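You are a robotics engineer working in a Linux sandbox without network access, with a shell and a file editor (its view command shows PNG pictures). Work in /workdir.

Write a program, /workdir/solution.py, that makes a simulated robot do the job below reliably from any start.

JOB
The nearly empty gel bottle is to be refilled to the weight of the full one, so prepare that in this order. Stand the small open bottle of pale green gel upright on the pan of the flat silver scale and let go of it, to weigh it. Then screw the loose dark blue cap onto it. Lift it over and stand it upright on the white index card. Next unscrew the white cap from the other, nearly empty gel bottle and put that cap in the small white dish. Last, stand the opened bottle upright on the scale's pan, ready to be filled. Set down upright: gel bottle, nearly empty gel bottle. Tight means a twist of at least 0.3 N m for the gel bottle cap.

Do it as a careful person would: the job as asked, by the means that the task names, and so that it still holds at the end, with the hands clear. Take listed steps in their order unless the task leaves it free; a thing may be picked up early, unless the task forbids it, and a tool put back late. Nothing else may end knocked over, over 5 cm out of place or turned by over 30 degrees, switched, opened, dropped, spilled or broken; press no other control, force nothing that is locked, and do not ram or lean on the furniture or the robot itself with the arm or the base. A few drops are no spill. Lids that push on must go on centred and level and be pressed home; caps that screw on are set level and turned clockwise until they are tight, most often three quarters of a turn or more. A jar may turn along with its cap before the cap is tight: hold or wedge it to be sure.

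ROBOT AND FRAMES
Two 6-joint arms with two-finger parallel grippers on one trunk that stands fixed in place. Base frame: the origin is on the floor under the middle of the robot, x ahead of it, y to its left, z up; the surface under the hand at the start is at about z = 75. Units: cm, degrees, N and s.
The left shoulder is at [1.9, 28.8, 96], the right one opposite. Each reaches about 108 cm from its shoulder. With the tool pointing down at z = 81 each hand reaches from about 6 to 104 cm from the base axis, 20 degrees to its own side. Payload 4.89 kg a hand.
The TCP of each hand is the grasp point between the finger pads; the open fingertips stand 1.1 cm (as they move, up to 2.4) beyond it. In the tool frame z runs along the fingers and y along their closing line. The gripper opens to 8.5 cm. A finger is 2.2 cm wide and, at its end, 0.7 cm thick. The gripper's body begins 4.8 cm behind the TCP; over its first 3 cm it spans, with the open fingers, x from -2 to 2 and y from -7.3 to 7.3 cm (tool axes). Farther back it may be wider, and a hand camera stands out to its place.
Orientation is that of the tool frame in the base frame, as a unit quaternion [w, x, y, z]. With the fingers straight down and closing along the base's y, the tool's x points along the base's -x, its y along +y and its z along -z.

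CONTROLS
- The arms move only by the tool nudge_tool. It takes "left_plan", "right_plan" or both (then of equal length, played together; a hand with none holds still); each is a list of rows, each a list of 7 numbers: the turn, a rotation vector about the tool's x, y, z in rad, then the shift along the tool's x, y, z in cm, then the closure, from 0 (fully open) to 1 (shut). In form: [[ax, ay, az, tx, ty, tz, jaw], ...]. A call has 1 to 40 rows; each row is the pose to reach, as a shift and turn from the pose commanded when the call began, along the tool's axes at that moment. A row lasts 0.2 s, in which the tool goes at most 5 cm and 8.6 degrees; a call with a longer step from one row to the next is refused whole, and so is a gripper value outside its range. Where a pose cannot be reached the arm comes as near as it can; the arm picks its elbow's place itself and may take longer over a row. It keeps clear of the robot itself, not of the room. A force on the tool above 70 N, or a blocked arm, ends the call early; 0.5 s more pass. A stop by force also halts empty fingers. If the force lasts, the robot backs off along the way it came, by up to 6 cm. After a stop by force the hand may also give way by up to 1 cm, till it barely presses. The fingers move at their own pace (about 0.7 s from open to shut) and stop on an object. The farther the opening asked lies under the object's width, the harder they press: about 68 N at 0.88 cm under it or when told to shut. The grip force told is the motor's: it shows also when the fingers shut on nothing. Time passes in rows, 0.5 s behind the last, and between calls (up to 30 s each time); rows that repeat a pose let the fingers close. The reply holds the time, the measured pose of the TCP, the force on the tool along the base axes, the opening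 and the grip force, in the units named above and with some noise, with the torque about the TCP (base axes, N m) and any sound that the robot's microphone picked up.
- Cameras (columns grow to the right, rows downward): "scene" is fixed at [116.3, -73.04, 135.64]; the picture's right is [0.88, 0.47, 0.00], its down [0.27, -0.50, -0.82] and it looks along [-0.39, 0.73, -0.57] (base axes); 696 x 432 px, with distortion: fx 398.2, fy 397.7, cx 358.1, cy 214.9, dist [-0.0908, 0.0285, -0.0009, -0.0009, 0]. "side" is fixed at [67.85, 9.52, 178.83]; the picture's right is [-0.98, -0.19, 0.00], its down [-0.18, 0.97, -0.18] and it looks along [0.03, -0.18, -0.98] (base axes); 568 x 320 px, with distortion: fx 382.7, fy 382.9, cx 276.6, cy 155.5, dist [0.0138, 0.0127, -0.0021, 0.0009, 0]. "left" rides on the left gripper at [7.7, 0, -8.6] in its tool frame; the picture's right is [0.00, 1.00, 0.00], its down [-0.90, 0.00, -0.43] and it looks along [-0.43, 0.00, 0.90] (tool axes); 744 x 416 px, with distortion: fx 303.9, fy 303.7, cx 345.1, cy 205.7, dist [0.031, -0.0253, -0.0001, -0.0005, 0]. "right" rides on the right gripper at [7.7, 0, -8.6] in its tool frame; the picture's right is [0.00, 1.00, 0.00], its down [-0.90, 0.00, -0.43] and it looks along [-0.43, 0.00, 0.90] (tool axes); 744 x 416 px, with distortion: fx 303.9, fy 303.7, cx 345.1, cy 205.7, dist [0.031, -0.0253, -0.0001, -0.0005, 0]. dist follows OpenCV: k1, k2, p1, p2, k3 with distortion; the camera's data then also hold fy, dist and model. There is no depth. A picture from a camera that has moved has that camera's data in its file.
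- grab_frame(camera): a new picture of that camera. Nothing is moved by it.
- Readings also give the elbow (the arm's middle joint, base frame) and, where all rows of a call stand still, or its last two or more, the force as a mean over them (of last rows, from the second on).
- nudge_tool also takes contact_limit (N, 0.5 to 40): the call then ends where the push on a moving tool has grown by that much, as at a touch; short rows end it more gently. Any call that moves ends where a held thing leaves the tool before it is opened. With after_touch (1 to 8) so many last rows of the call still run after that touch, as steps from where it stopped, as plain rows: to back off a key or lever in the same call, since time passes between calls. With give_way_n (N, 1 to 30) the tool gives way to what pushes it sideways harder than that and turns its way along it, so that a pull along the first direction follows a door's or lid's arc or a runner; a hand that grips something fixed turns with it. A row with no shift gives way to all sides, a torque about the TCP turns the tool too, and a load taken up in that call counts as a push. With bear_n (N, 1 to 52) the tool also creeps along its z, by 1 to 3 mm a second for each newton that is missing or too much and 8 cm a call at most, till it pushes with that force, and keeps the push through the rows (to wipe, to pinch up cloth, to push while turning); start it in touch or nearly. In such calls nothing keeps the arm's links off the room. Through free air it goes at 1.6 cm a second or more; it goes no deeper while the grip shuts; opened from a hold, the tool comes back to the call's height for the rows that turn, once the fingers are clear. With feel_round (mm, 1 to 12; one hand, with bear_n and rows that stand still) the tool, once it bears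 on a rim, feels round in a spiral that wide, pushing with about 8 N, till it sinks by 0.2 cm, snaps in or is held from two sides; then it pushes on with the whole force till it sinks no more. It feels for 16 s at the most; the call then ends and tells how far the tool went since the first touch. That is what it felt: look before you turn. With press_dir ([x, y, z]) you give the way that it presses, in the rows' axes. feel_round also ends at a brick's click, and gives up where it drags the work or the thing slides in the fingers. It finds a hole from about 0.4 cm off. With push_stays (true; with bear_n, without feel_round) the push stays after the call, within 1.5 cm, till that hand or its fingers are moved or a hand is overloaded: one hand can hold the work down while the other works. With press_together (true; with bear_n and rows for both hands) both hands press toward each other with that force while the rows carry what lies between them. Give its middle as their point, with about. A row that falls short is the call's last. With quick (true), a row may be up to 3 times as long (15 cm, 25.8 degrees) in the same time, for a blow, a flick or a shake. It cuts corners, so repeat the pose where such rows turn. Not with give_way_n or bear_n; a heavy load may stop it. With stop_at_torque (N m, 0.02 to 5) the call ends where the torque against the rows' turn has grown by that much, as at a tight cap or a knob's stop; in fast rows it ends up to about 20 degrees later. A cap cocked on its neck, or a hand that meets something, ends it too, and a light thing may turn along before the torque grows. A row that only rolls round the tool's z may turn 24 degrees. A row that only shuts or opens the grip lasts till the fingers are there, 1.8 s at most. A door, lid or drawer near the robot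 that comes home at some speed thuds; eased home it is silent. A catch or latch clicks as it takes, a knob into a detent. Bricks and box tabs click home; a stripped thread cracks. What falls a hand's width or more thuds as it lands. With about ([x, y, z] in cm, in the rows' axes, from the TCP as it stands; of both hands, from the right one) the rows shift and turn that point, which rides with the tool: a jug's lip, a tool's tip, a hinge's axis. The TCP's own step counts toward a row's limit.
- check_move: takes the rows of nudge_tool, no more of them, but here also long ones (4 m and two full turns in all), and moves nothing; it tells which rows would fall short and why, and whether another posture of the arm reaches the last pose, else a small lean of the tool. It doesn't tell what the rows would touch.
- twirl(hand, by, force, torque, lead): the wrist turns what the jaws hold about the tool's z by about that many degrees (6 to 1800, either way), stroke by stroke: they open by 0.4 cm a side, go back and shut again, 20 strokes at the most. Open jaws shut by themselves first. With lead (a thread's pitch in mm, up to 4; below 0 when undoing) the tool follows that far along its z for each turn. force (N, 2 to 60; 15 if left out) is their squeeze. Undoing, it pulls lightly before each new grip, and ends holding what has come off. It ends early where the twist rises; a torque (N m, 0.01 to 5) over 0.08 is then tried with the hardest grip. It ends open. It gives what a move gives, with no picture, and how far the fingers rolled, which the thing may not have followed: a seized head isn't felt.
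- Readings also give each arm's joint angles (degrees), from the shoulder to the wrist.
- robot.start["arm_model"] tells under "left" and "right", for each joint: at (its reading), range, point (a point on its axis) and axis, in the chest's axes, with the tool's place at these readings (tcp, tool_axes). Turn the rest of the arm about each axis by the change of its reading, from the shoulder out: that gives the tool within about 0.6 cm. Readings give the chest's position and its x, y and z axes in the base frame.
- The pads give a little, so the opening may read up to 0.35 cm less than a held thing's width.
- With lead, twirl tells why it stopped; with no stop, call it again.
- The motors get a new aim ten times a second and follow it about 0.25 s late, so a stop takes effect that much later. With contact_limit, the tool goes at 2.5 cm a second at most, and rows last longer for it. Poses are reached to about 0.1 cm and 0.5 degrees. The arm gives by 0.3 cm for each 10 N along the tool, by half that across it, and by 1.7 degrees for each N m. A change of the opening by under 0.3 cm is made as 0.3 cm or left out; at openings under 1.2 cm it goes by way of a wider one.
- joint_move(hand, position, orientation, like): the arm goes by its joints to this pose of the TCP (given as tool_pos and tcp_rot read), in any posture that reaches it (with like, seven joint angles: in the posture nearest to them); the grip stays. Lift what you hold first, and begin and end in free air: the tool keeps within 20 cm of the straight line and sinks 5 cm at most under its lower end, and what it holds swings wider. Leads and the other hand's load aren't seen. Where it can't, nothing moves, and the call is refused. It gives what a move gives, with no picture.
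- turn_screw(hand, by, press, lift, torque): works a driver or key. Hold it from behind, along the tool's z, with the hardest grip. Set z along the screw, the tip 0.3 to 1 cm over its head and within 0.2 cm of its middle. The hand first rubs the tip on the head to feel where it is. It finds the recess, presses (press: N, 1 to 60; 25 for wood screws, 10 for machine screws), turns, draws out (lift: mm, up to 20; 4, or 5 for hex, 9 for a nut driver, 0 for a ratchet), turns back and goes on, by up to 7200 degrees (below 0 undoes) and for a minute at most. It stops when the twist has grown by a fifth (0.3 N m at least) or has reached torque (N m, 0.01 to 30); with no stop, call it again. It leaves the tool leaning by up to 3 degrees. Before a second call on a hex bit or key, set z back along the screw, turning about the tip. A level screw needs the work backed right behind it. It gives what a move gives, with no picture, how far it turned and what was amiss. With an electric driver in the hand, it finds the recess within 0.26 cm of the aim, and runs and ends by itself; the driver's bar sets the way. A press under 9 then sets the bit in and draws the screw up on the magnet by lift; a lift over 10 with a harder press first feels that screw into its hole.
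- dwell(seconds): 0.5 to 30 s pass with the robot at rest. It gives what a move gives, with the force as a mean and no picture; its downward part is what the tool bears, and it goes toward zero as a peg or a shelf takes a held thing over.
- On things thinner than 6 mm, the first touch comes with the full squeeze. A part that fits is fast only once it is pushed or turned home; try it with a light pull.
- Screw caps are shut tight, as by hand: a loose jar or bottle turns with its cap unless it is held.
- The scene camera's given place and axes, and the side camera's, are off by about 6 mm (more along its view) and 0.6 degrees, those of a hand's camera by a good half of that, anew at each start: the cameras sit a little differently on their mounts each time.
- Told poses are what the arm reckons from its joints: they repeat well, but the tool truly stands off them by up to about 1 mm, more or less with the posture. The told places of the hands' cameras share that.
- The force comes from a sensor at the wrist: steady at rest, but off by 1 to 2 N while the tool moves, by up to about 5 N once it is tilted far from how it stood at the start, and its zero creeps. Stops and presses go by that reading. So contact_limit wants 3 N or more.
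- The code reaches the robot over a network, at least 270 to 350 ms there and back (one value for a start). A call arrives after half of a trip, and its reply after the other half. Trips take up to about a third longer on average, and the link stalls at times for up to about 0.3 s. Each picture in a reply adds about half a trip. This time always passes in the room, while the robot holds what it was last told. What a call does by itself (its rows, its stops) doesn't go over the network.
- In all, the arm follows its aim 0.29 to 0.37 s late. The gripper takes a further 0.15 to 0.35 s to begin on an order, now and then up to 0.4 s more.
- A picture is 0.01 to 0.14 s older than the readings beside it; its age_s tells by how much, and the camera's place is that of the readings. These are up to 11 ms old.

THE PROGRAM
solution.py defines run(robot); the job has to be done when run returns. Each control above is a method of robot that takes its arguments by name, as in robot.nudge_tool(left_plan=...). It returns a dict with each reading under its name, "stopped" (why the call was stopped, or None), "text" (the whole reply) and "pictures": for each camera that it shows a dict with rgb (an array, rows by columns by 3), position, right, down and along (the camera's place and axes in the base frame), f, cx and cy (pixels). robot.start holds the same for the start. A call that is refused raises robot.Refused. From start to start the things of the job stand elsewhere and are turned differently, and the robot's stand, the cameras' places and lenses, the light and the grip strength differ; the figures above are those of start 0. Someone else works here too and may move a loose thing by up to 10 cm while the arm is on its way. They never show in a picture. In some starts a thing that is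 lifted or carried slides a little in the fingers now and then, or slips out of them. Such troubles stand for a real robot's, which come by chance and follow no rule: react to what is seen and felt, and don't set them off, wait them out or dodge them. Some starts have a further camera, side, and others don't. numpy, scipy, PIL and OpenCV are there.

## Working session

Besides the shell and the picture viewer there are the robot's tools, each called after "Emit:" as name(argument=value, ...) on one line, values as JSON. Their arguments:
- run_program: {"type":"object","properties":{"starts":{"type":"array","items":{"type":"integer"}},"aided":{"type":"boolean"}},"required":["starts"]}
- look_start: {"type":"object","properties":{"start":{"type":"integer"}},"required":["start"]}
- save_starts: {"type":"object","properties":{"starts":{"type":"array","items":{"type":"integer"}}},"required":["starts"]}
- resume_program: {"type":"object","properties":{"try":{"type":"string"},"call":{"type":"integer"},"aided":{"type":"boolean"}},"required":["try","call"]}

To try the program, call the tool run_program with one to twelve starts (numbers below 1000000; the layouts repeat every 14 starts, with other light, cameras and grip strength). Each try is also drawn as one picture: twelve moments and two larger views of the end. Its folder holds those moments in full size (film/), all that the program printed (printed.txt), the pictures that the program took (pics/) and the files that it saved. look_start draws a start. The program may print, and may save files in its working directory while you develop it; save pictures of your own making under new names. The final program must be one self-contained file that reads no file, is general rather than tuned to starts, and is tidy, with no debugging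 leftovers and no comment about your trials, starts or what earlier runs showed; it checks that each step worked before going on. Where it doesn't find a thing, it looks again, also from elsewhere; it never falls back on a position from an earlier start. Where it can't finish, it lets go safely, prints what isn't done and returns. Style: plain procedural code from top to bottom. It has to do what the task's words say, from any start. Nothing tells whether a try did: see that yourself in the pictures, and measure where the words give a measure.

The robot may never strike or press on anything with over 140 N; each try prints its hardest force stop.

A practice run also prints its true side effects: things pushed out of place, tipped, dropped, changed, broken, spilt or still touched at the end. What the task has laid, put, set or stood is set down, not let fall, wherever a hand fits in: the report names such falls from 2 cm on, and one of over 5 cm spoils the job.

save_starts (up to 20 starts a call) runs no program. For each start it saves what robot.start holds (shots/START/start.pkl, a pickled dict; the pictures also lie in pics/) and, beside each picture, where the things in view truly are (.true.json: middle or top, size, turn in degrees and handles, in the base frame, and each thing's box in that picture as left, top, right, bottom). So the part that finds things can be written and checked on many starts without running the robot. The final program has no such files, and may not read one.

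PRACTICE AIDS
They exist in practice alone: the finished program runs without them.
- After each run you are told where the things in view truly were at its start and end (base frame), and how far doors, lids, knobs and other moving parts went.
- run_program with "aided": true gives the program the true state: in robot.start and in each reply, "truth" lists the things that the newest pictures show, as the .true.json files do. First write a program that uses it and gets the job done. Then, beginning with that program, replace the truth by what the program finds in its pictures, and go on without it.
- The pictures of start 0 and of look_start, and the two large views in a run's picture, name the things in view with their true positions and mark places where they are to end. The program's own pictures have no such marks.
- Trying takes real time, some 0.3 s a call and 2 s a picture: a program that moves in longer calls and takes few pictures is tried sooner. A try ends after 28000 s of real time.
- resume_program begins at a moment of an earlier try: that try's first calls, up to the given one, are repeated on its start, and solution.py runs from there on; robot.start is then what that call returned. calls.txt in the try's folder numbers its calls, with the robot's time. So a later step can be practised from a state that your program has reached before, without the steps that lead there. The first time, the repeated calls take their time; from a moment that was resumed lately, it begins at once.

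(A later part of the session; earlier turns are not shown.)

```bash
cd /workdir && ls dev dev/src && wc -l dev/src/* && cat dev/build.sh && cat dev/src/a_head.py dev/src/b_motion.py
```

```text
dev:
base.py
build.sh
c_see_v1.py
clut.py
data.py
e1.py
e2.py
e3.py
e4.py
e5.py
e6.py
evalv.py
exp.py
kin.py
m.png
m1.png
m_left0.png
m_left1.png
m_right0.png
m_right1.png
m_scene0.png
m_scene1.png
mock.py
mont.py
ov.py
res.pkl
show.sh
src
src_old1
util.py
yawtest.py

dev/src:
a_head.py
b_motion.py
c_aided.py
c_see.py
d_look.py
e_job.py
x_collect.py
z_debug.py
   55 dev/src/a_head.py
  294 dev/src/b_motion.py
   30 dev/src/c_aided.py
  260 dev/src/c_see.py
   80 dev/src/d_look.py
  433 dev/src/e_job.py
   24 dev/src/x_collect.py
   75 dev/src/z_debug.py
 1251 total
#!/bin/bash
cd /workdir; cat dev/src/{a_head,b_motion,c_see,d_look,e_job,z_debug}.py > solution.py; python3 -c "import ast;ast.parse(open('/workdir/solution.py').read())"
"""Prepare the refill of a gel bottle: weigh and cap the full one, open and weigh the empty one.

Units are cm, degrees and N. A hand's pose is [x, y, z, heading, lean]: the fingers close along a
level line at right angles to the heading, and lean from straight down toward the heading.
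"""
import cv2
import numpy as np
from scipy.spatial import Delaunay, cKDTree
from scipy.spatial.transform import Rotation

TABLE = 75.0
FULL, EMPTY = "full bottle", "nearly empty bottle"
BLUE, WHITE = "blue cap", "white cap"
SCALE, CARD, DISH = BEARERS = "scale", "card", "dish"

# Half length, half width and height of each thing; a bottle's height counts a cap.
SIZE = {FULL: (1.9, 1.25, 10.3), EMPTY: (1.9, 1.25, 10.3), BLUE: (1.15, 1.15, 2.7), WHITE: (1.15, 1.15, 2.7),
        SCALE: (11.0, 8.5, 1.8), CARD: (6.35, 3.8, 0.15), DISH: (4.0, 4.0, 2.7)}
SHOULDER = 6.9                            # where a bottle starts to narrow
CAP_SEATED, CAP_TIGHT = 8.0, 7.6          # the cap's foot above the bottle's foot
PAN_SHIFT = 1.8                           # from the scale's middle, away from its display
PAN_BACK = 6.0                            # from the scale's middle to its display
DISH_FLOOR = 0.4
MOVED = 1.5                               # a thing seen this far from its noted place has been moved
WOOD = np.array([0.0, 0.27, 0.43], np.float32)    # the table's lightness, redness and yellowness; grey has neither
SURE = {FULL: 0.4, EMPTY: 0.4, BLUE: 0.42, WHITE: 0.6, SCALE: 0.38, CARD: 0.55, DISH: 0.45}    # least score of a find

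# The arms and hands.
SIDE = {"left": 1, "right": -1}
UPPER_ARM, FOREARM, WRIST_OFFSET, WRIST, HAND = 42.5, 39.2, 13.4, 10.0, 24.2
FULL_OPENING, FINGER_TIP, FINGER_HALF = 8.5, 2.3, 1.1
CAMERA = np.array([7.7, 0.0, -8.6])       # in the tool frame
PARK = {"left": np.array([50.0, 42.0, 108.0, 0.0, 0.0]), "right": np.array([50.0, -45.0, 108.0, 0.0, 0.0])}
HOVER = TABLE + 14.5
LIFT = 1.5                                # a load is carried this low, so that a slip does no harm
HOLD_LEAN, HOLD_HEIGHT = -78.0, 4.7       # the left hand steadies a bottle from the side, camera on top

link = {}        # the robot, where its shoulders are, and the table's free area and clutter
now = {}         # the newest readings
closure = {}     # what each gripper was last told
held = {}        # hand -> name of the thing that it carries, and that thing's foot in the tool frame
things = {}      # name -> [x, y, yaw, z of its foot] for what stands somewhere
cap_on = {}      # bottle -> the cap that is on it
steadied = []    # the bottle that the left hand holds from the side, if any
well_known = set()   # things that were measured from close by, or put there


class Setback(Exception):
    """A step did not work out; it may be tried again."""


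def is_bottle(name):
    return name in (FULL, EMPTY)


# ---------------------------------------------------------------- geometry of the arms

def unit(heading):
    return np.array([np.cos(np.radians(heading)), np.sin(np.radians(heading))])


def heading_of(vector):
    return float(np.degrees(np.arctan2(vector[1], vector[0])))


def wrap(angle, period=360.0):
    return (angle + period / 2) % period - period / 2


def axes_of(poses):
    """The tool's axes, as columns, for one pose or many."""
    angles = np.stack([poses[..., 3], -poses[..., 4]], -1)
    return Rotation.from_euler("ZY", angles, degrees=True).as_matrix() * [-1, 1, -1]


def measured(hand):
    w, x, y, z = now[hand + "_tcp_rot"]
    return np.array(now[hand + "_tool_pos"], float), Rotation.from_quat([x, y, z, w]).as_matrix()


def pose_of(hand):
    place, axes = measured(hand)
    heading = heading_of([axes[1, 1], -axes[0, 1]])
    return np.r_[place, heading, np.degrees(np.arctan2(axes[:2, 2] @ unit(heading), -axes[2, 2]))]


def raised(pose, z):
    return np.r_[pose[:2], z, pose[3:]]


def arm_layout(hand, poses, flipped):
    """For each pose: the arm's stretch (1 is straight), the wrist's roll, and points on wrist and forearm."""
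    axes = axes_of(poses)
    shoulder = link[hand]
    centre = poses[:, :3] - HAND * axes[:, :, 2] - shoulder
    radius = np.maximum(np.hypot(centre[:, 0], centre[:, 1]), WRIST_OFFSET + 1)
    plane = np.arctan2(centre[:, 1], centre[:, 0]) + SIDE[hand] * np.arcsin(WRIST_OFFSET / radius)
    normal = np.stack([-np.sin(plane), np.cos(plane), 0 * plane], 1)
    bend = np.cross(axes[:, :, 2], normal) * (-1 if flipped else 1)
    bend /= np.linalg.norm(bend, axis=1, keepdims=True) + 1e-9
    roll = np.degrees(np.arctan2((bend * axes[:, :, 1]).sum(1), -(bend * axes[:, :, 0]).sum(1)))
    joint = centre - WRIST * bend
    wrist = joint + SIDE[hand] * WRIST_OFFSET * normal
    span = np.linalg.norm(wrist, axis=1, keepdims=True)
    along = np.minimum((span ** 2 + UPPER_ARM ** 2 - FOREARM ** 2) / (2 * span), UPPER_ARM)
    elbow = wrist / span * along + np.cross(wrist / span, normal) * np.sqrt(UPPER_ARM ** 2 - along ** 2)
    points = [joint, (joint + wrist) / 2] + [wrist + k * (elbow - wrist) for k in (0, 0.2, 0.4)]
    return span[:, 0] / (UPPER_ARM + FOREARM), roll, np.stack(points, 1) + shoulder


def is_flipped(hand):
    return now[hand + "_joint angles"][5] < 0


def in_reach(hand, poses, flipped=False, stretch_limit=0.992):
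    stretch, roll, _ = arm_layout(hand, poses, flipped)
    return (stretch < stretch_limit) & (stretch > 0.35) & (np.abs(roll) < 165)


def balls_of(hand, poses, opening, flipped):
    """Balls that enclose the hand, its load and the forearm: their centres for each pose, and their radii."""
    half = opening / 2
    balls = [(8.2, 0, -9.7, 2.1), (-3.2, 0, -9.6, 2.2), (0, 0, -7.0, 2.6), (0, 0, -11, 3.9), (0, 0, -16, 3.9),
             (0, 0, -20.5, 4.1), (0, 0, -24.5, 5.0)]
    for side in (1, -1):
        balls += [(0, side * (half + 0.1), 1.3, 1.0), (0, side * (half + 0.5), -0.7, 1.3),
                  (0, side * (half + 1.6), -3.2, 1.6), (0, side * (half / 2 + 3.6), -6.3, 1.9)]
    balls = np.array(balls)
    axes = axes_of(poses)
    centres = [poses[:, None, :3] + np.einsum("nij,kj->nki", axes, balls[:, :3]), arm_layout(hand, poses, flipped)[2]]
    radii = [balls[:, 3], np.full(5, 4.8)]
    if hand in held:
        name, foot = held[hand]
        radius, _, height = SIZE[name]
        heights = np.arange(radius, height - 1, 1.5)
        centres.append((poses[:, :3] + axes @ foot)[:, None] + heights[:, None] * [0, 0, 1])
        radii.append(np.full(len(heights), radius))
    return np.concatenate(centres, 1), np.concatenate(radii)


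def distance_to(name, points, margin=0.0):
    """How far points are from the box round a thing, widened by a margin."""
    x, y, yaw, foot = things[name]
    offset = points[..., :2] - [x, y]
    length, width, height = SIZE[name]
    along, across = np.abs(offset @ unit(yaw)) - length, np.abs(offset @ unit(yaw + 90)) - width
    aside = np.hypot(np.maximum(along, 0), np.maximum(across, 0))
    if length == width:
        aside = np.linalg.norm(offset, axis=-1) - length
    return np.hypot(np.maximum(aside - margin, 0), np.maximum(points[..., 2] - foot - height, 0))


def gaps_of(hand, poses, opening, ignore=(), flipped=False, other_arm=True, margin=0.0):
    """For each pose, the gaps between the arm and each thing on the table, and the other arm."""
    centres, radii = balls_of(hand, poses, opening, flipped)
    gaps = [np.full(len(poses), 10.0)]
    gaps += [(distance_to(name, centres, margin) - radii).min(1) for name in things if name not in (CARD, *ignore)]
    if other_arm:
        other = "left" if hand == "right" else "right"
        others, other_radii = balls_of(other, pose_of(other)[None], now[other + "_gripper_width"], is_flipped(other))
        apart = np.linalg.norm(centres[:, :, None] - others[0], axis=-1) - radii[:, None] - other_radii
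        gaps.append(apart.min((1, 2)) - margin)
    return np.stack(gaps, 1)


# ---------------------------------------------------------------- moving

def command(control, **arguments):
    robot = link["robot"]
    try:
        reply = getattr(robot, control)(**arguments)
    except robot.Refused as refusal:
        raise Setback(f"{control} was refused: {refusal}")
    now.update(reply)
    return reply


def play(hand, poses, **options):
    """One call through the given poses. Returns whether it ran to its end."""
    place, axes = measured(hand)
    turns = Rotation.from_matrix(axes.T @ axes_of(poses)).as_rotvec()
    rows = np.c_[turns, (poses[:, :3] - place) @ axes, np.full(len(poses), closure[hand])]
    reply = command("nudge_tool", **{hand + "_plan": rows.tolist()}, **options)
    check_load(hand)
    return not reply["stopped"]


def foot_of_load(hand):
    place, axes = measured(hand)
    return place + axes @ held[hand][1]


def check_load(hand):
    if hand in held and (now[hand + "_grasp_force"] < 5 or now[hand + "_gripper_width"] < 1.85):
        foot = foot_of_load(hand)
        name = held.pop(hand)[0]
        things[name] = np.r_[foot[:2], pose_of(hand)[3], TABLE]
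        raise Setback(f"the {name} slipped out of the fingers")


def follow(hand, corners):
    """Straight moves through free air from corner to corner, each starting and ending softly."""
    calls = [[]]
    for start, end in zip(corners, corners[1:]):
        change = end - start
        rows = max(np.linalg.norm(change[:3]) / (1.8 if hand in held else 2.9), np.hypot(*change[3:]) / 5.3)
        legs = int(np.ceil(rows / 27 - 1e-3))
        for leg in range(legs):
            time = np.linspace(0, 1, int(np.ceil(rows / legs)) + 2)[1:, None]
            poses = list(start + change * (leg + time ** 2 * (3 - 2 * time)) / legs)
            if calls[-1] and (len(calls[-1]) + len(poses) > 38 or abs(poses[-1][3] - calls[-1][0][3]) > 150):
                calls.append([])
            calls[-1] += poses + poses[-1:]
    for poses in calls:
        if poses and not play(hand, np.array(poses)):
            raise Setback(f"the {hand} hand was stopped on its way: {now['stopped']}")
    if np.linalg.norm(pose_of(hand)[:3] - corners[-1][:3]) > 0.8:
        raise Setback(f"the {hand} hand did not get to where it was sent")


def glide(hand, goal):
    start = pose_of(hand)
    follow(hand, [start, np.r_[goal[:3], start[3] + wrap(goal[3] - start[3]), goal[4]]])


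def creep(hand, goal, limit=4.0, step=0.45):
    """A slow straight move that ends at a touch. Returns whether it touched."""
    start = pose_of(hand)
    change = goal - start
    change[3] = wrap(change[3])
    rows = int(np.clip(np.ceil(np.linalg.norm(change[:3]) / step), 1, 39))
    share = np.r_[np.arange(1, rows + 1) / rows, 1]
    return not play(hand, start + change * share[:, None], contact_limit=limit)


def settle(hand, goal):
    """Takes out what is left between the tool and a goal that it has all but reached."""
    for _ in range(2):
        if np.linalg.norm(pose_of(hand)[:2] - goal[:2]) > 0.04:
            play(hand, np.array([goal, goal]))


def routes(start, goal, climb_cost):
    """Ways from one pose to another that rise, cross and sink, the best first."""
    shortest = wrap(goal[3] - start[3])
    across = np.r_[unit(heading_of(goal[:2] - start[:2]) + 90), 0, 0, 0]
    ways = []
    for turn in (shortest, shortest - np.copysign(360, shortest)):
        end = np.r_[goal[:3], start[3] + turn, goal[4]]
        for height in np.r_[min(start[2], goal[2]), np.arange(max(start[2], goal[2]), TABLE + 42, 1.5)]:
            first, last = raised(start, max(start[2], height)), raised(end, max(end[2], height))
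            for detour in (0, 5, -5, 10, -10, 16, -16, 22, -22):
                via = [(first + last) / 2 + detour * across] * bool(detour)
                cost = climb_cost * (first[2] + last[2]) + 0.3 * abs(detour) + abs(turn) / 180
                ways.append((cost, np.array([start, first, *via, last, end])))
    return [corners for _, corners in sorted(ways, key=lambda way: way[0])]


def clear_along(hand, path, opening, ends):
    """For each pose of a path, whether there is room enough; less will do near its given ends if it is tight there."""
    gaps = gaps_of(hand, path, opening, flipped=is_flipped(hand), margin=1.5)
    if hand in held:
        feet = path[:, :3] + axes_of(path) @ held[hand][1]
        aside = np.minimum(distance_to(CARD, feet * [1, 1, 0]), link["clutter"].query(feet[:, :2])[0])
        gaps = np.c_[gaps, np.maximum(aside - SIZE[held[hand][0]][0] - 1, feet[:, 2] - TABLE - LIFT)]
    away = np.linalg.norm(path[:, None, :2] - path[ends, :2], axis=-1)
    return (gaps > np.minimum((gaps[ends] + 0.15 * away[..., None]).min(1), 1.2) - 0.25).all(1)


def climb_late(hand, corners, opening):
    """The same way, but staying low on its first leg for as long as there is room."""
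    start, height = corners[0], corners[2, 2]
    low = np.linspace(start, raised(corners[2], start[2]), 40)
    last = low[np.argmin(np.r_[clear_along(hand, low, opening, [0]), False]) - 1]
    return [start, last, raised(last, height), *corners[2:]] if height > start[2] + 0.5 else corners


def travel(hand, goal, opening=None):
    """Goes to a pose past all that is in the way; empty fingers may open meanwhile.

    A load stays as low as may be. A bottle may have slid down in the fingers, so it is not lowered here.
    """
    widest = max(now[hand + "_gripper_width"], opening or 0)
    for corners in routes(pose_of(hand), goal, 1.0 if hand in held else 0.4):
        if hand in held and is_bottle(held[hand][0]):
            corners[:, 2] = np.maximum.accumulate(corners[:, 2])
        path = np.concatenate([np.linspace(a, b, 20) for a, b in zip(corners, corners[1:])])
        stretch, roll, _ = arm_layout(hand, path, is_flipped(hand))
        if stretch.max() > max(0.998, stretch[0]) or np.abs(np.unwrap(roll, period=360)).max() > max(170, abs(roll[0]) + 1):
            continue
        if clear_along(hand, path, widest, [0, -1]).all():
            if opening is not None:
                closure[hand] = 1 - opening / FULL_OPENING
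            return follow(hand, climb_late(hand, corners, widest) if hand in held else corners)
    raise Setback(f"there is no clear way for the {hand} hand")


def set_jaws(hand, opening):
    """Drives the fingers toward an opening. Returns the width at which they stopped."""
    closure[hand] = 1 - opening / FULL_OPENING
    command("nudge_tool", **{hand + "_plan": [[0, 0, 0, 0, 0, 0, closure[hand]]] * 2})
    return now[hand + "_gripper_width"]


def rise(hand):
    pose = pose_of(hand)
    if pose[2] < HOVER - 0.5:
        glide(hand, raised(pose, HOVER))


def flip_left_wrist(flipped):
    """Changes the left arm between its posture for working from above and that for holding from the side."""
    if is_flipped("left") != flipped:
        side_pose, top_pose = np.r_[55, 28, TABLE + 27, 150, HOLD_LEAN], np.r_[55, 28, TABLE + 27, 0, 0]
        travel("left", top_pose if flipped else side_pose, FULL_OPENING)
        goal = side_pose if flipped else top_pose
        x, y, z, w = Rotation.from_matrix(axes_of(goal)).as_quat()
        command("joint_move", hand="left", position=goal[:3].tolist(), orientation=[w, x, y, z],
                like=[-10, 10, 0, 125, 30, -50, -10] if flipped else [0, 5, 0, 100, 105, 90, 0])
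        if is_flipped("left") != flipped:
            raise Setback("the left wrist did not change its posture")


def park(hand):
    if hand == "left":
        flip_left_wrist(False)
    if np.linalg.norm(pose_of(hand)[:3] - PARK[hand][:3]) > 2:
        travel(hand, PARK[hand], FULL_OPENING)


def unclamp():
    """The left hand lets go of the bottle that it steadies."""
    if steadied:
        park("right")
        set_jaws("left", 6.0)
        steadied.clear()
        rise("left")


def call_up(hand):
    """Makes room for one hand to work from above; a left hand that steadies a bottle stays for the right one."""
    if hand == "left":
        park("right")
        unclamp()
        flip_left_wrist(False)
    elif not steadied:
        park("left")
```

```bash
cd /workdir && cat dev/src/e_job.py
```

```text
# ---------------------------------------------------------------- picking and placing

def tip_height_for(name):
    return 4.3 if is_bottle(name) else 0.6


def approach_opening(name):
    return 5.2 if is_bottle(name) else 4.6


def grip_poses(foot, tip_height, headings, lean):
    """Poses that take a thing standing at foot, with the fingers' lowest edge so high above that."""
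    sin, cos = np.sin(np.radians(lean)), np.cos(np.radians(lean))
    z = foot[2] + tip_height + FINGER_TIP * cos + FINGER_HALF * sin
    return np.array([np.r_[foot[:2] - 1.4 * sin * unit(heading), z, heading, lean] for heading in headings])


def costs_of(hand, poses, opening, ignore):
    """Less for poses with more room and an easier wrist; infinite for those out of reach or too near other things."""
    hovers = poses.copy()
    hovers[:, 2] = np.maximum(poses[:, 2], HOVER)
    room = gaps_of(hand, poses, opening, ignore, other_arm=hand == "right" and bool(steadied)).min(1)
    usable = in_reach(hand, poses) & in_reach(hand, hovers) & (room > 0.4)
    return np.where(usable, np.abs(arm_layout(hand, poses, False)[1]) / 150 - np.minimum(room, 2.5), np.inf)


def cheapest(poses, costs):
    return poses[np.argmin(costs)] if np.isfinite(costs.min()) else None


def plan_pick(hand, name, lean):
    x, y, yaw, z = things[name]
    offsets = np.arange(0, 360, 7.5)
    askew = np.abs(wrap(offsets, 180)) * is_bottle(name)
    poses = grip_poses(np.r_[x, y, z], tip_height_for(name), yaw + offsets, lean)
    return cheapest(poses, costs_of(hand, poses, approach_opening(name), (name,)) + askew / 15)


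def plan_put(hand, name, pick, foot, yaw_change=None, onto=None):
    """The pose in which a thing taken in the pose pick stands at foot, turned by yaw_change if that is given."""
    turns = np.arange(-180, 180, 7.5)
    costs = np.abs(turns) / 300
    if yaw_change is not None:
        turns = turns + wrap(yaw_change, 7.5)
        costs = costs + np.abs(wrap(turns - yaw_change, 180)) / 4
    poses = grip_poses(foot, tip_height_for(name), pick[3] + turns, pick[4])
    return cheapest(poses, costs + costs_of(hand, poses, 4.8, (name, onto)))


def plan_carry(name, foot, yaw, onto, leans):
    """The hand that takes a thing to foot with the least lean, and its poses at both ends."""
    ends = np.array([things[name][:2], foot[:2]])
    hands = sorted(SIDE, key=lambda hand: np.linalg.norm(ends - link[hand][:2], axis=1).max() - 6 * (hand == "right"))
    for lean in leans:
        for hand in hands:
            pick = plan_pick(hand, name, lean)
            if pick is not None:
                put = plan_put(hand, name, pick, foot, None if yaw is None else yaw - things[name][2], onto)
                if put is not None:
                    return hand, pick, put
    return None


def lower_onto(hand, name, pose, opening):
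    """Brings the open fingers down round a thing, unless that has been moved."""
    travel(hand, raised(pose, HOVER), FULL_OPENING)
    if not is_still_there(hand, name):
        raise Setback(f"the {name} is not where it was")
    closure[hand] = 1 - opening / FULL_OPENING
    if creep(hand, pose):
        raise Setback(f"the fingers met something on their way down to the {name}")
    settle(hand, pose)


def take_hold(hand, name, foot):
    """Shuts the fingers on a thing whose foot is at the given place."""
    width = set_jaws(hand, 1.6)
    if not (2.1 < width < (4.0 if is_bottle(name) else 2.5) and now[hand + "_grasp_force"] > 15):
        raise Setback(f"the fingers did not close on the {name}")
    place, axes = measured(hand)
    held[hand] = name, axes.T @ (foot - place)
    things.pop(name, None)


def pick_up(hand, name, pose):
    lower_onto(hand, name, pose, approach_opening(name))
    take_hold(hand, name, things[name][[0, 1, 3]])
    glide(hand, raised(pose, pose[2] + LIFT))


def set_down(hand, pose, surface, yaw):
    """Lowers what the hand holds till it stands, lets go and rises."""
    name = held[hand][0]
    for _ in range(2):
        if not creep(hand, raised(pose, pose[2] - 0.8), limit=3.0, step=0.3):
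            raise Setback(f"nothing took the weight of the {name}")
        foot = foot_of_load(hand)
        if foot[2] < surface + 0.3:
            break
    log('set down', name, foot, 'surface', surface)
    del held[hand]
    set_jaws(hand, now[hand + "_gripper_width"] + (2.2 if is_bottle(name) else 0.8))
    things[name] = np.r_[foot[:2], yaw, surface]
    well_known.add(name)
    rise(hand)


def middle_of(name):
    """Where a thing that is put on the scale's pan, on the card or into the dish has its foot."""
    x, y, yaw, _ = things[name]
    if name == SCALE:
        return np.r_[[x, y] + PAN_SHIFT * unit(yaw), TABLE + SIZE[SCALE][2]]
    return np.r_[x, y, TABLE + (DISH_FLOOR if name == DISH else SIZE[CARD][2])]


def deliver(hand, pick, put, yaw_before, onto=None):
    """Carries the hand's load to the pose put and sets it down; follows the thing onto if that has moved."""
    name = held[hand][0]
    above = LIFT if onto is None else LIFT + 1 + (onto == DISH) * (SIZE[DISH][2] - DISH_FLOOR)
    travel(hand, raised(put, put[2] + above))
    if onto is not None and not is_still_there(hand, onto):
        put = plan_put(hand, name, pick, middle_of(onto), None, onto)
        if put is None:
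            raise Setback(f"the {onto} is not where it was")
        travel(hand, raised(put, put[2] + above))
    set_down(hand, put, TABLE if onto is None else middle_of(onto)[2], yaw_before + put[3] - pick[3])


def carry(name, foot=None, yaw=None, onto=None, leans=(0, 15, 30, 40, 50)):
    """Moves a thing to a place on the table or onto another thing. Returns the hand that did it, or None."""
    unclamp()
    while True:
        plan = plan_carry(name, middle_of(onto) if onto else foot, yaw, onto, leans)
        if plan is None:
            return None
        hand, pick, put = plan
        unsure = [thing for thing in (onto, name) if thing is not None and thing not in well_known]
        if not unsure:
            break
        inspect(hand, unsure[0])
    log('carry', name, onto, hand, pick, put)
    call_up(hand)
    yaw_before = things[name][2]
    pick_up(hand, name, pick)
    deliver(hand, pick, put, yaw_before, onto)
    return hand


def hold_pose(xy, heading):
    return np.r_[xy[:2] + 0.8 * unit(heading), TABLE + HOLD_HEIGHT, heading, HOLD_LEAN]


def free_spot(name, origin, toward, for_holding=False):
    """A bare place on the table, near the way from origin toward another place, that both hands reach from above.

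    Returns the place, and the heading from which the left hand can hold a bottle there.
    """
    grid = np.stack(np.meshgrid(np.arange(45.0, 95), np.arange(-35.0, 36)), -1).reshape(-1, 2)
    grid = grid[(Delaunay(link["outline"]).find_simplex(grid) >= 0) & (link["clutter"].query(grid)[0] > 4.0)]
    points = np.c_[grid, np.full(len(grid), TABLE)]
    allowance = {CARD: -3, SCALE: -1, BLUE: 2 * for_holding}
    room = np.min([distance_to(other, points) - allowance.get(other, 0) for other in things if other != name], 0)
    if steadied:
        centres, radii = balls_of("left", pose_of("left")[None], 2.5, True)
        room = np.minimum(room, (np.linalg.norm(grid[:, None] - centres[0, :, :2], axis=-1) - radii).min(1))
    for hand in SIDE:
        above = np.c_[grid, np.tile([HOVER + 3, 0, 0], (len(grid), 1))]
        room[arm_layout(hand, above, False)[0] > 0.975] = 0
    way = np.linalg.norm(grid - origin[:2], axis=1) + np.linalg.norm(grid - toward[:2], axis=1)
    best = (np.inf, None, None)
    for heading in (120, 135, 150, 165, 180) if for_holding else (0,):
        costs = np.where(room > 5.0, 0.1 * way - 0.6 * np.minimum(room, 10), np.inf)
        if for_holding:
            poses = np.array([hold_pose(xy, heading) for xy in grid])
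            gaps = gaps_of("left", poses, 6.0, (name,), flipped=True, other_arm=False).min(1)
            costs = np.where(in_reach("left", poses, True) & (gaps > 0.8),
                             costs - np.minimum(gaps, 2.5) + abs(heading - 145) / 40, np.inf)
        if costs.min() < best[0]:
            best = costs.min(), points[np.argmin(costs)], heading
    if best[1] is None:
        raise Setback(f"there is no free place for the {name}")
    return best[1:]


def put_aside(hand, toward):
    """Sets the hand's load down on the bare table."""
    name, pose = held[hand][0], pose_of(hand)
    put = plan_put(hand, name, pose, free_spot(name, pose, toward)[0])
    if put is None:
        raise Setback(f"there is no way to put the {name} down")
    deliver(hand, pose, put, pose[3])


def stands_on(name, onto):
    reach = {SCALE: 4.5, CARD: 2.2, DISH: 2.2}[onto]
    return name in things and np.linalg.norm(things[name][:2] - middle_of(onto)[:2]) < reach


def put_onto(name, onto):
    """Takes a thing to the scale, the card or the dish, by way of the table if one hand cannot do it well."""
    hand = min(SIDE, key=lambda hand: np.linalg.norm(pose_of(hand)[:2] - things[name][:2]))
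    if not stands_on(name, onto):
        hand = carry(name, onto=onto, leans=(0,) if is_bottle(name) else (0, 15, 30, 40, 50))
    if hand is None:
        carry(name, free_spot(name, things[name], things[onto])[0])
        hand = carry(name, onto=onto)
    if hand is None:
        raise Setback(f"the {onto} is out of reach")
    for thing in (name, onto):
        inspect(hand, thing)
    if not stands_on(name, onto):
        raise Setback(f"the {name} is not well on the {onto}")


# ---------------------------------------------------------------- working the caps

def top_pose(bottle, tip_height, turn=0):
    x, y, yaw, z = things[bottle]
    poses = grip_poses(np.r_[x, y, z], tip_height, yaw + turn + np.array([0, 180]), 0)
    return poses[np.argmin(np.abs(arm_layout("right", poses, False)[1] + 45))]


def clamp(bottle):
    """Stands a bottle where there is room, centres it lengthwise with the right hand and holds it with the left."""
    if bottle in steadied:
        return
    spot, heading = free_spot(bottle, things[bottle], things[SCALE], for_holding=True)
    log('spot', spot, heading)
    if carry(bottle, spot, heading) is None:
        raise Setback(f"the {bottle} is out of reach")
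    call_up("right")
    if abs(wrap(things[bottle][2] - heading, 180)) > 30:
        raise Setback(f"the {bottle} could not be turned for holding it")
    things[bottle][2] = heading
    pose = top_pose(bottle, tip_height_for(bottle), 90)
    lower_onto("right", bottle, pose, 6.4)
    log('pinch', set_jaws("right", 3.0))
    if not 3.3 < now["right_gripper_width"] < 4.1:
        raise Setback(f"the fingers missed the {bottle}")
    set_jaws("right", 6.4)
    rise("right")
    park("right")
    flip_left_wrist(True)
    lower_onto("left", bottle, hold_pose(things[bottle], heading), 6.0)
    if not 2.2 < set_jaws("left", 1.6) < 3.2:
        raise Setback(f"the left hand did not close on the {bottle}")
    steadied.append(bottle)
    log('holder', now['left_gripper_width'], now['left_grasp_force'], now['left_wrist_force'])


def plan_crosswise_pick(name):
    """Two poses at right angles in which the right hand can close on a cap."""
    poses = grip_poses(things[name][[0, 1, 3]], tip_height_for(name), np.arange(0, 360, 7.5), 0)
    costs = costs_of("right", poses, approach_opening(name), (name,))
    return cheapest(np.stack([poses, np.roll(poses, 12, 0)], 1), costs + np.roll(costs, 12))


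def fetch_blue_cap():
    """Takes the cap in the very middle of the fingers: a crosswise pinch centres it along their width."""
    if BLUE not in well_known:
        inspect("right", BLUE)
    poses = plan_crosswise_pick(BLUE)
    if poses is None:
        raise Setback(f"there is no room round the {BLUE}")
    first, second = sorted(poses, key=lambda pose: abs(wrap(pose[3] - pose_of("right")[3])))
    lower_onto("right", BLUE, first, approach_opening(BLUE))
    if not 2.15 < set_jaws("right", 2.0) < 2.5:
        raise Setback(f"the fingers missed the {BLUE}")
    set_jaws("right", approach_opening(BLUE))
    travel("right", raised(first, first[2] + 3.5))
    travel("right", raised(second, second[2] + 3.5))
    creep("right", second)
    settle("right", second)
    take_hold("right", BLUE, things[BLUE][[0, 1, 3]])
    glide("right", raised(second, second[2] + LIFT))


def is_round_the_neck():
    """Eases the held cap up and moves it to both sides: only a cap over the neck is pushed back from both."""
    pose = raised(pose_of("right"), pose_of("right")[2] + 0.25)
    across = np.r_[unit(pose[3] + 90), 0]
    pushes = []
    for shift in (0, 0, 0.3, -0.3, 0):
        play("right", np.array([pose + np.r_[shift * across, 0, 0]] * 3))
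        pushes.append(np.array(now["right_wrist_force"]) @ across)
        log('wiggle', np.round(pushes[-1], 1), now["right_wrist_force"][2])
    return pushes[3] - pushes[2] > 3.2


def seat_cap(bottle):
    """Lowers the held cap over the neck, feeling round for it if it lands on the rim."""
    pose = top_pose(bottle, CAP_SEATED + tip_height_for(BLUE))
    above = raised(pose, pose[2] + 2.2)
    travel("right", raised(above, above[2] + 1.5))
    for spiral in (3, 3, 4, 5, 6, 7):
        glide("right", above)
        settle("right", above)
        creep("right", raised(pose, pose[2] - 0.7), limit=4.0, step=0.2)
        log('cap foot', foot_of_load("right") - things[bottle][[0, 1, 3]])
        if pose_of("right")[2] > pose[2] + 0.35:
            command("nudge_tool", right_plan=[[0, 0, 0, 0, 0, 0, closure["right"]]] * 5, bear_n=5, feel_round=spiral)
            check_load("right")
            log('felt', foot_of_load("right") - things[bottle][[0, 1, 3]])
        if is_round_the_neck() and creep("right", raised(pose_of("right"), pose[2] - 0.7), limit=4.0, step=0.1):
            return
        glide("right", raised(pose_of("right"), above[2]))
    raise Setback("the cap does not go over the neck")


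def twirl(by, force, torque):
    """Turns the cap between the right fingers. Returns how far they rolled and why they stopped."""
    reply = command("twirl", hand="right", by=by, force=force, torque=torque, lead=3 * float(np.sign(by)))
    closure["right"] = 1 - now["right_gripper_width"] / FULL_OPENING
    log('twirl', by, now['right_tool_pos'], now['right_gripper_width'], {k: v for k, v in reply.items() if k in ('stopped', 'fingers rolled', 'strokes')})
    return reply["fingers rolled"], reply["stopped"] or ""


def reach_for_cap(bottle):
    pose = top_pose(bottle, CAP_TIGHT + tip_height_for(WHITE))
    travel("right", raised(pose, HOVER + 1), 4.2)
    if creep("right", pose):
        raise Setback(f"the fingers met something on their way down to the cap of the {bottle}")
    settle("right", pose)


def take_cap_off(bottle):
    """Undoes the cap between the right fingers and lifts it from the neck."""
    if "come off" not in twirl(-1100, 30, 2.5)[1]:
        raise Setback(f"the cap did not come off the {bottle}")
    pose = pose_of("right")
    take_hold("right", cap_on[bottle], pose[:3] - [0, 0, FINGER_TIP + tip_height_for(WHITE)])
    del cap_on[bottle]
    glide("right", raised(pose, pose[2] + 3.5))


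# ---------------------------------------------------------------- the job

def find_things():
    link["clutter"] = cKDTree(clutter_in(survey([SCALE, CARD, DISH, EMPTY, FULL, BLUE], 3)))
    link["outline"] = np.array([place[:2] for place in things.values()])


def weigh_full_bottle():
    put_onto(FULL, SCALE)
    command("dwell", seconds=1.5)


def screw_on_blue_cap():
    if FULL not in cap_on and plan_crosswise_pick(BLUE) is None:
        carry(BLUE, free_spot(BLUE, things[BLUE], things[BLUE])[0])
    clamp(FULL)
    if FULL in cap_on:
        reach_for_cap(FULL)
        take_cap_off(FULL)
    else:
        fetch_blue_cap()
    seat_cap(FULL)
    cap_on[FULL] = held.pop("right")[0]
    set_jaws("right", 3.3)
    turned, why = twirl(1000, 15, 0.5)
    if now["right_gripper_width"] < 1.85:
        things[cap_on.pop(FULL)] = things[FULL].copy()
    if "twist" not in why or turned < 300:
        raise Setback("the cap did not screw down")
    rise("right")


def unscrew_white_cap():
    if EMPTY in cap_on:
        clamp(EMPTY)
        reach_for_cap(EMPTY)
        take_cap_off(EMPTY)


def put_white_cap_in_dish():
    if "right" in held:
        pose = pose_of("right")
        put = plan_put("right", WHITE, pose, middle_of(DISH), onto=DISH)
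        if put is None:
            put_aside("right", things[DISH])
        else:
            deliver("right", pose, put, 0.0, DISH)
    put_onto(WHITE, DISH)


def clear_the_hands():
    unclamp()
    for hand in SIDE:
        park(hand)


def back_off():
    """After a setback: sets loads down, frees the fingers and takes nothing as known."""
    for hand in SIDE:
        if hand in held:
            put_aside(hand, pose_of(hand))
        elif pose_of(hand)[2] < HOVER - 0.5 and not (hand == "left" and steadied):
            set_jaws(hand, max(now[hand + "_gripper_width"], 5.2))
            rise(hand)
    well_known.intersection_update(steadied)


def attempt(step, tries):
    for _ in range(tries):
        try:
            step()
            return True
        except Setback as setback:
            print(f"Setback: {setback}.")
            if step is not back_off:
                attempt(back_off, 3)
    return False


def run(robot):
    now.update(robot.start)
    link["robot"] = robot
    for hand in SIDE:
        link[hand] = np.add(robot.start["chest position"], robot.start["arm_model"][hand]["point"][0])
        closure[hand] = 0.0
    cap_on[EMPTY] = WHITE
    steps = [("find the things", find_things),
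             ("weigh the full bottle", weigh_full_bottle),
             ("screw the blue cap onto it", screw_on_blue_cap),
             ("stand it on the card", lambda: put_onto(FULL, CARD)),
             ("unscrew the white cap", unscrew_white_cap),
             ("put the white cap in the dish", put_white_cap_in_dish),
             ("stand the opened bottle on the scale", lambda: put_onto(EMPTY, SCALE))]
    while steps and attempt(steps[0][1], 6):
        log('DONE', steps[0][0])
        steps.pop(0)
    attempt(clear_the_hands, 3)
    print("Not done: " + "; ".join(words for words, _ in steps) + "." if steps else "The job is done.")
```

```bash
cd /workdir && cat dev/src/c_see.py
```

```text
# ---------------------------------------------------------------- seeing

def ramp(values, low, high):
    return np.clip((values - low) / (high - low), 0, 1)


def grid_of(*axes):
    return np.stack(np.meshgrid(*axes), -1).reshape(-1, len(axes)).astype(float)


def project(view, points):
    """The pixels and depths of points in a view."""
    local = (points - view["position"]) @ np.array([view["right"], view["down"], view["along"]]).T
    depth = np.maximum(local[..., 2:], 1.0)
    flat = np.clip(local[..., :2] / depth, -4, 4)
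    square = np.minimum((flat ** 2).sum(-1, keepdims=True), 2.2)
    bent = flat * (1 + view["dist"][0] * square + view["dist"][1] * square ** 2)
    return (bent * view["f"] + [view["cx"], view["cy"]]).astype(np.float32), depth[..., 0]


def sample(image, pixels):
    """An image's values at rows of pixels; zero outside the picture."""
    return cv2.remap(image, pixels.astype(np.float32), None, cv2.INTER_LINEAR)


def paint(mask, view, corners, value):
    pixels, depth = project(view, corners)
    if depth.mean() > 3:
        cv2.fillConvexPoly(mask, cv2.convexHull(pixels.round().astype(np.int32)), value)


def ring(length, width, height, roundness=1.0):
    """Points round a level ellipse; with less roundness it tends to a rectangle."""
    spokes = unit(np.arange(24) * 15 + 7.5).T
    return np.c_[np.sign(spokes) * np.abs(spokes) ** roundness * [length, width], np.full(len(spokes), height)]


def rings_of(name, grown=0.0):
    """A thing's shape as rings round its axis, from the bottom up."""
    length, width, height = np.add(SIZE[name], (grown, grown, 0))
    if is_bottle(name):
        radius, top = (SIZE[BLUE][0], height) if name in cap_on else (0.8, SHOULDER + 1.2)
        return [ring(length - 0.1, width - 0.05, 0.1, 0.8), ring(length, width, SHOULDER, 0.8),
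                ring(radius + grown, radius + grown, top + 2 * grown)]
    if name in (SCALE, CARD):
        return [ring(length, width, height, 0.2 if name == SCALE else 0.0)]
    taper = 1.3 if name == DISH else 0.0
    return [ring(length - taper, width - taper, 0), ring(length, width, height - 0.1)]


def placed(rings, places):
    """The points of rings for each of many places [x, y, yaw, z]."""
    x, y, z = np.concatenate(rings).T
    cos, sin = unit(places[:, 2:3])
    return np.stack([cos * x - sin * y, sin * x + cos * y, 0 * cos + z], -1) + places[:, None, [0, 1, 3]]


def solids_of_hand(hand, own):
    """The corners of solids that enclose a gripper and its load, and the arm if it is not the camera's own."""
    place, axes = measured(hand)
    inner = now[hand + "_gripper_width"] / 2 - 0.3
    tip = FINGER_TIP + 0.3 - 1.2 * (inner / 4) ** 2
    pad = [(x, y, z) for x in (-1.4, 1.4) for y, z in ((inner, tip), (inner + 1.3, tip), (inner, -3), (inner + 2.5, -3))]
    knuckle = [(x, y, z) for x in (-2.2, 2.2) for y, z in ((inner + 0.4, -1.5), (inner + 2.6, -1.5), (1, -6), (8, -6))]
    solids = [place + np.multiply(part, [1, side, 1]) @ axes.T for part in (pad, knuckle) for side in (1, -1)]
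    if hand in held:
        solids.append(placed(rings_of(held[hand][0], 0.4), np.insert(foot_of_load(hand), 2, pose_of(hand)[3])[None])[0])
    if not own:
        centres, radii = balls_of(hand, pose_of(hand)[None], 2 * inner, is_flipped(hand))
        solids += [centre + 1.3 * radius * np.r_[np.eye(3), -np.eye(3)] for centre, radius in zip(centres[0], radii)]
    return solids


def view_of(picture, camera_hand):
    """Adds to a picture its colours, as lightness, redness and yellowness, and where no hand is in the way.

    The wooden table top serves as the reference for brightness and colour cast.
    """
    red, green, blue = np.log(cv2.GaussianBlur(picture["rgb"].astype(np.float32), (0, 0), 0.9) + 6).transpose(2, 0, 1)
    colours = np.dstack([green, red - green, green - blue])
    wood = (colours[..., 1] > 0.15) & (colours[..., 2] > 0.3)
    if wood.any():
        colours += WOOD - np.median(colours[wood], 0)
    view = dict(picture, colours=colours, clear=np.ones(green.shape, np.float32))
    for hand in SIDE:
        for corners in solids_of_hand(hand, hand == camera_hand):
            paint(view["clear"], view, corners, 0)
    return view


def mask_for(name, view):
    """The part of a view that the other things do not explain; of those that may bear the thing, only the rim is out."""
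    mask = view["clear"].copy()
    for other in things.keys() - {name}:
        free = np.ones_like(mask)
        paint(free, view, placed(rings_of(other, 0.8 if other in BEARERS else 0.2), things[other][None])[0], 0)
        if other in (SCALE, CARD) and is_bottle(name) or other in BEARERS and name in (BLUE, WHITE):
            top = rings_of(other, -0.8)[-1]
            top[:, 0] = np.maximum(top[:, 0], -PAN_BACK)
            paint(free, view, placed([top], things[other][None])[0], 1)
        mask *= free
    return mask


def outline(view, solids, count, band):
    """Evenly spread pixels round the silhouettes of solids, and from each a step of so many cm outward."""
    pixels, depth = project(view, solids)
    directions = unit(np.arange(0, 360, 15) + 4).astype(np.float32)
    corners = np.take_along_axis(pixels, (pixels @ directions).argmax(1)[..., None], 1)
    edges = np.roll(corners, -1, 1) - corners
    lengths = np.linalg.norm(edges, axis=-1) + 1e-4
    ends = lengths.cumsum(1)
    along = (np.arange(count) + 0.5) / count * ends[:, -1:]
    edge = np.arange(len(solids))[:, None], (along[..., None] > ends[:, None]).sum(-1)
    tangents = edges[edge] / lengths[edge][..., None]
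    points = corners[edge] + edges[edge] - tangents * (ends[edge] - along)[..., None]
    return points, tangents[..., ::-1] * [1, -1] * np.maximum(band * view["f"] / depth.mean(1), 1.5)[:, None, None]


def likeness(name, colours, red_around=WOOD[1] - 0.04):
    """How well colours fit a thing, from 0 to 1. A clear bottle is merely greener than what is around it."""
    light, red, yellow = np.moveaxis(colours, -1, 0)
    if name == BLUE:
        return ramp(yellow, 0.0, -0.2) * ramp(light, 0.1, -0.1)
    if is_bottle(name):
        return ramp(red_around - red, 0.01, 0.06) * ramp(light, -1.2, -0.8)
    darkest = {SCALE: -0.5, DISH: -0.3, CARD: 0.0, WHITE: -0.1}[name]
    return ramp(np.hypot(red, 0.6 * yellow), 0.27, 0.14) * ramp(light, darkest - 0.3, darkest)


def contrast(name, inner, rim, outer):
    """How much the colours across an outline speak for a thing's edge, from 0 to 1."""
    weights = np.array([3.0, 7.0, 4.0], np.float32)
    step = np.linalg.norm((inner - outer) * weights, axis=-1)
    if is_bottle(name):
        line = np.linalg.norm((rim - outer) * weights, axis=-1)
        greener = outer[..., 1] - np.minimum(inner[..., 1], rim[..., 1])
        return 0.5 * ramp(np.maximum(step, line), 0.07, 0.55) + 0.5 * ramp(greener, 0.005, 0.06)
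    if name == WHITE:
        return ramp(inner[..., 0] - outer[..., 0], 0.02, 0.25) * (0.3 + 0.7 * likeness(name, inner))
    return ramp(step, 0.1, 1.6) * (0.3 + 0.7 * likeness(name, inner))


def match(name, places, views, masks, band, count):
    """How well the views show a thing at each of the places: by its edge, taken so many cm wide, and its colour.

    A cap's side mirrors what is near it, so the white one, and one that is on a bottle, are known by their top.
    """
    solids = placed(rings_of(name)[-1 if name == WHITE or name in cap_on.values() else 0:], places)
    edge, seen, colour, filled = np.zeros((4, len(solids)))
    for view, mask in zip(views, masks):
        points, outward = outline(view, solids, count, band)
        clear = sample(mask, points - outward) * sample(mask, points + outward)
        across = [sample(view["colours"], points + shift * outward) for shift in (-1, 0, 1)]
        edge += (contrast(name, *across) * clear).mean(1)
        seen += clear.mean(1)
        middle = points.mean(1, keepdims=True)
        inside = middle + (points - middle) * np.resize([0.25, 0.55, 0.8], count)[:, None]
        clear = sample(mask, inside)
        red_around = np.median(across[2][..., 1], 1, keepdims=True)
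        colour += (likeness(name, sample(view["colours"], inside), red_around) * clear).mean(1)
        filled += clear.mean(1)
    least = 0.5 if len(views) == 1 else 1.0
    score = edge / np.maximum(seen, least) * (0.3 + 0.7 * colour / np.maximum(filled, least))
    if name in cap_on:
        return np.sqrt(score * match(cap_on[name], places + [0, 0, 0, CAP_TIGHT], views, masks, band, count // 2))
    return score


def supported(name, places):
    """The places, with the height on which the thing would stand at each."""
    places = np.c_[places[:, :3], np.full(len(places), TABLE)]
    for other in things.keys() & set(BEARERS) if name not in BEARERS else ():
        places[distance_to(other, places[:, [0, 1, 3]]) == 0, 3] = middle_of(other)[2]
    return places


def refine(name, place, views, masks):
    """The best fit near a rough place, and its score."""
    length, width, _ = SIZE[name]
    for step, band in ((0.4, 0.4), (0.2, 0.25), (0.1, 0.18)):
        shifts = step * np.arange(-2, 3)
        turns = [0] if length == width else step * np.arange(-3, 4) * (75 if is_bottle(name) else 10)
        places = supported(name, place + grid_of(shifts, shifts, turns, [0]))
        scores = match(name, places, views, masks, band, 48)
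        place = places[np.argmax(scores)]
    return scores.max(), place


def candidates(name, views, masks, near):
    """The best fits of a thing to the views, with their scores: within 13 cm of near, or anywhere in reach."""
    length, width, _ = SIZE[name]
    step = 1.0 if name in BEARERS else 0.7
    if near is None:
        places = grid_of(np.arange(40, 112, step), np.arange(-62, 46, step), [0], [0])
    else:
        places = grid_of(*[np.arange(-13, 13.1, step)] * 2, [0], [0])
        places = near + places[np.linalg.norm(places, axis=1) < 13]
    places = supported(name, places)
    cores = placed([ring(0.6 * width, 0.6 * width, points[0, 2])[::3] for points in rings_of(name)], places)
    seen, fitting = np.zeros((2, len(places)))
    for view, mask in zip(views, masks):
        pixels = project(view, cores)[0]
        seen += sample(mask, pixels).mean(1)
        fitting += (sample(mask, pixels) * likeness(name, sample(view["colours"], pixels))).mean(1)
    places = places[np.argsort(-fitting / np.maximum(seen, 0.5))[:1500]]
    turns = [0] if length == width else np.arange(0, 180, 60 if is_bottle(name) else 12)
    places = (places[:, None] + grid_of([0], [0], turns, [0])).reshape(-1, 4)
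    scores = match(name, places, views, masks, 0.8 * step, 24)
    fits = []
    for _ in range(4):
        best = places[np.argmax(scores)]
        fits.append(refine(name, best, views, masks))
        scores[np.linalg.norm(places[:, :2] - best[:2], axis=1) < 1.6] = -1
    return fits if near is None else fits + [refine(name, near, views, masks)]


def yaw_of_bottle(name, place, view):
    """The turn at which the dark line round a bottle's shoulder fits best."""
    mask = view["clear"].copy()
    if name in cap_on:
        paint(mask, view, placed(rings_of(cap_on[name], 0.05), place[None] + [0, 0, 0, CAP_TIGHT])[0], 0)
    shifts = np.linspace(-0.24, 0.24, 7)
    places = place + grid_of(shifts, shifts, np.arange(0, 180, 4), [0.4])
    points, outward = outline(view, placed(rings_of(name)[1:2], places), 40, 0.15)
    inner, rim, outer = (sample(view["colours"], points + shift * outward)[..., 0] for shift in (-1, 0, 1))
    clear = sample(mask, points - outward) * sample(mask, points + outward)
    dark = ramp(outer - rim, 0, 0.2) + ramp(np.minimum(inner, outer) - rim, -0.02, 0.08)
    return places[np.argmax((dark * clear).sum(1) / np.maximum(clear.sum(1), 15)), 2]


def locate(name, views, near=None):
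    """The place [x, y, yaw, z] at which the views show a thing, or None. A fit where it was last counts for more."""
    fits = candidates(name, views, [mask_for(name, view) for view in views], near)
    bonus = 1.5 if name in BEARERS else 1.15
    fits = [(score * (bonus if near is not None and np.linalg.norm(place[:2] - near[:2]) < MOVED else 1), place)
            for score, place in fits if score > SURE[name]]
    if not fits:
        return None
    place = max(fits, key=lambda fit: fit[0])[1]
    if is_bottle(name) and len(views) == 1:
        place[2] = yaw_of_bottle(name, place, views[0])
    place[2] = wrap(place[2], 180)
    return place


def clutter_in(views):
    """The points of the table that no view shows as bare wood and that none of the job's things explains."""
    points = grid_of(np.arange(40, 112, 0.7), np.arange(-62, 46, 0.7), [TABLE])
    seen, wood = np.zeros((2, len(points)), bool)
    for view in views:
        pixels = project(view, points[:, None])[0]
        light, red, yellow = sample(view["colours"], pixels)[:, 0].T
        clear = sample(mask_for(None, view), pixels)[:, 0] > 0.99
        seen |= clear
        wood |= clear & (red > 0.15) & (yellow > 0.15) & (light > -0.7)
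    explained = np.min([distance_to(name, points) for name in things], 0) < 1.5
    return points[seen & ~wood & ~explained, :2]
```

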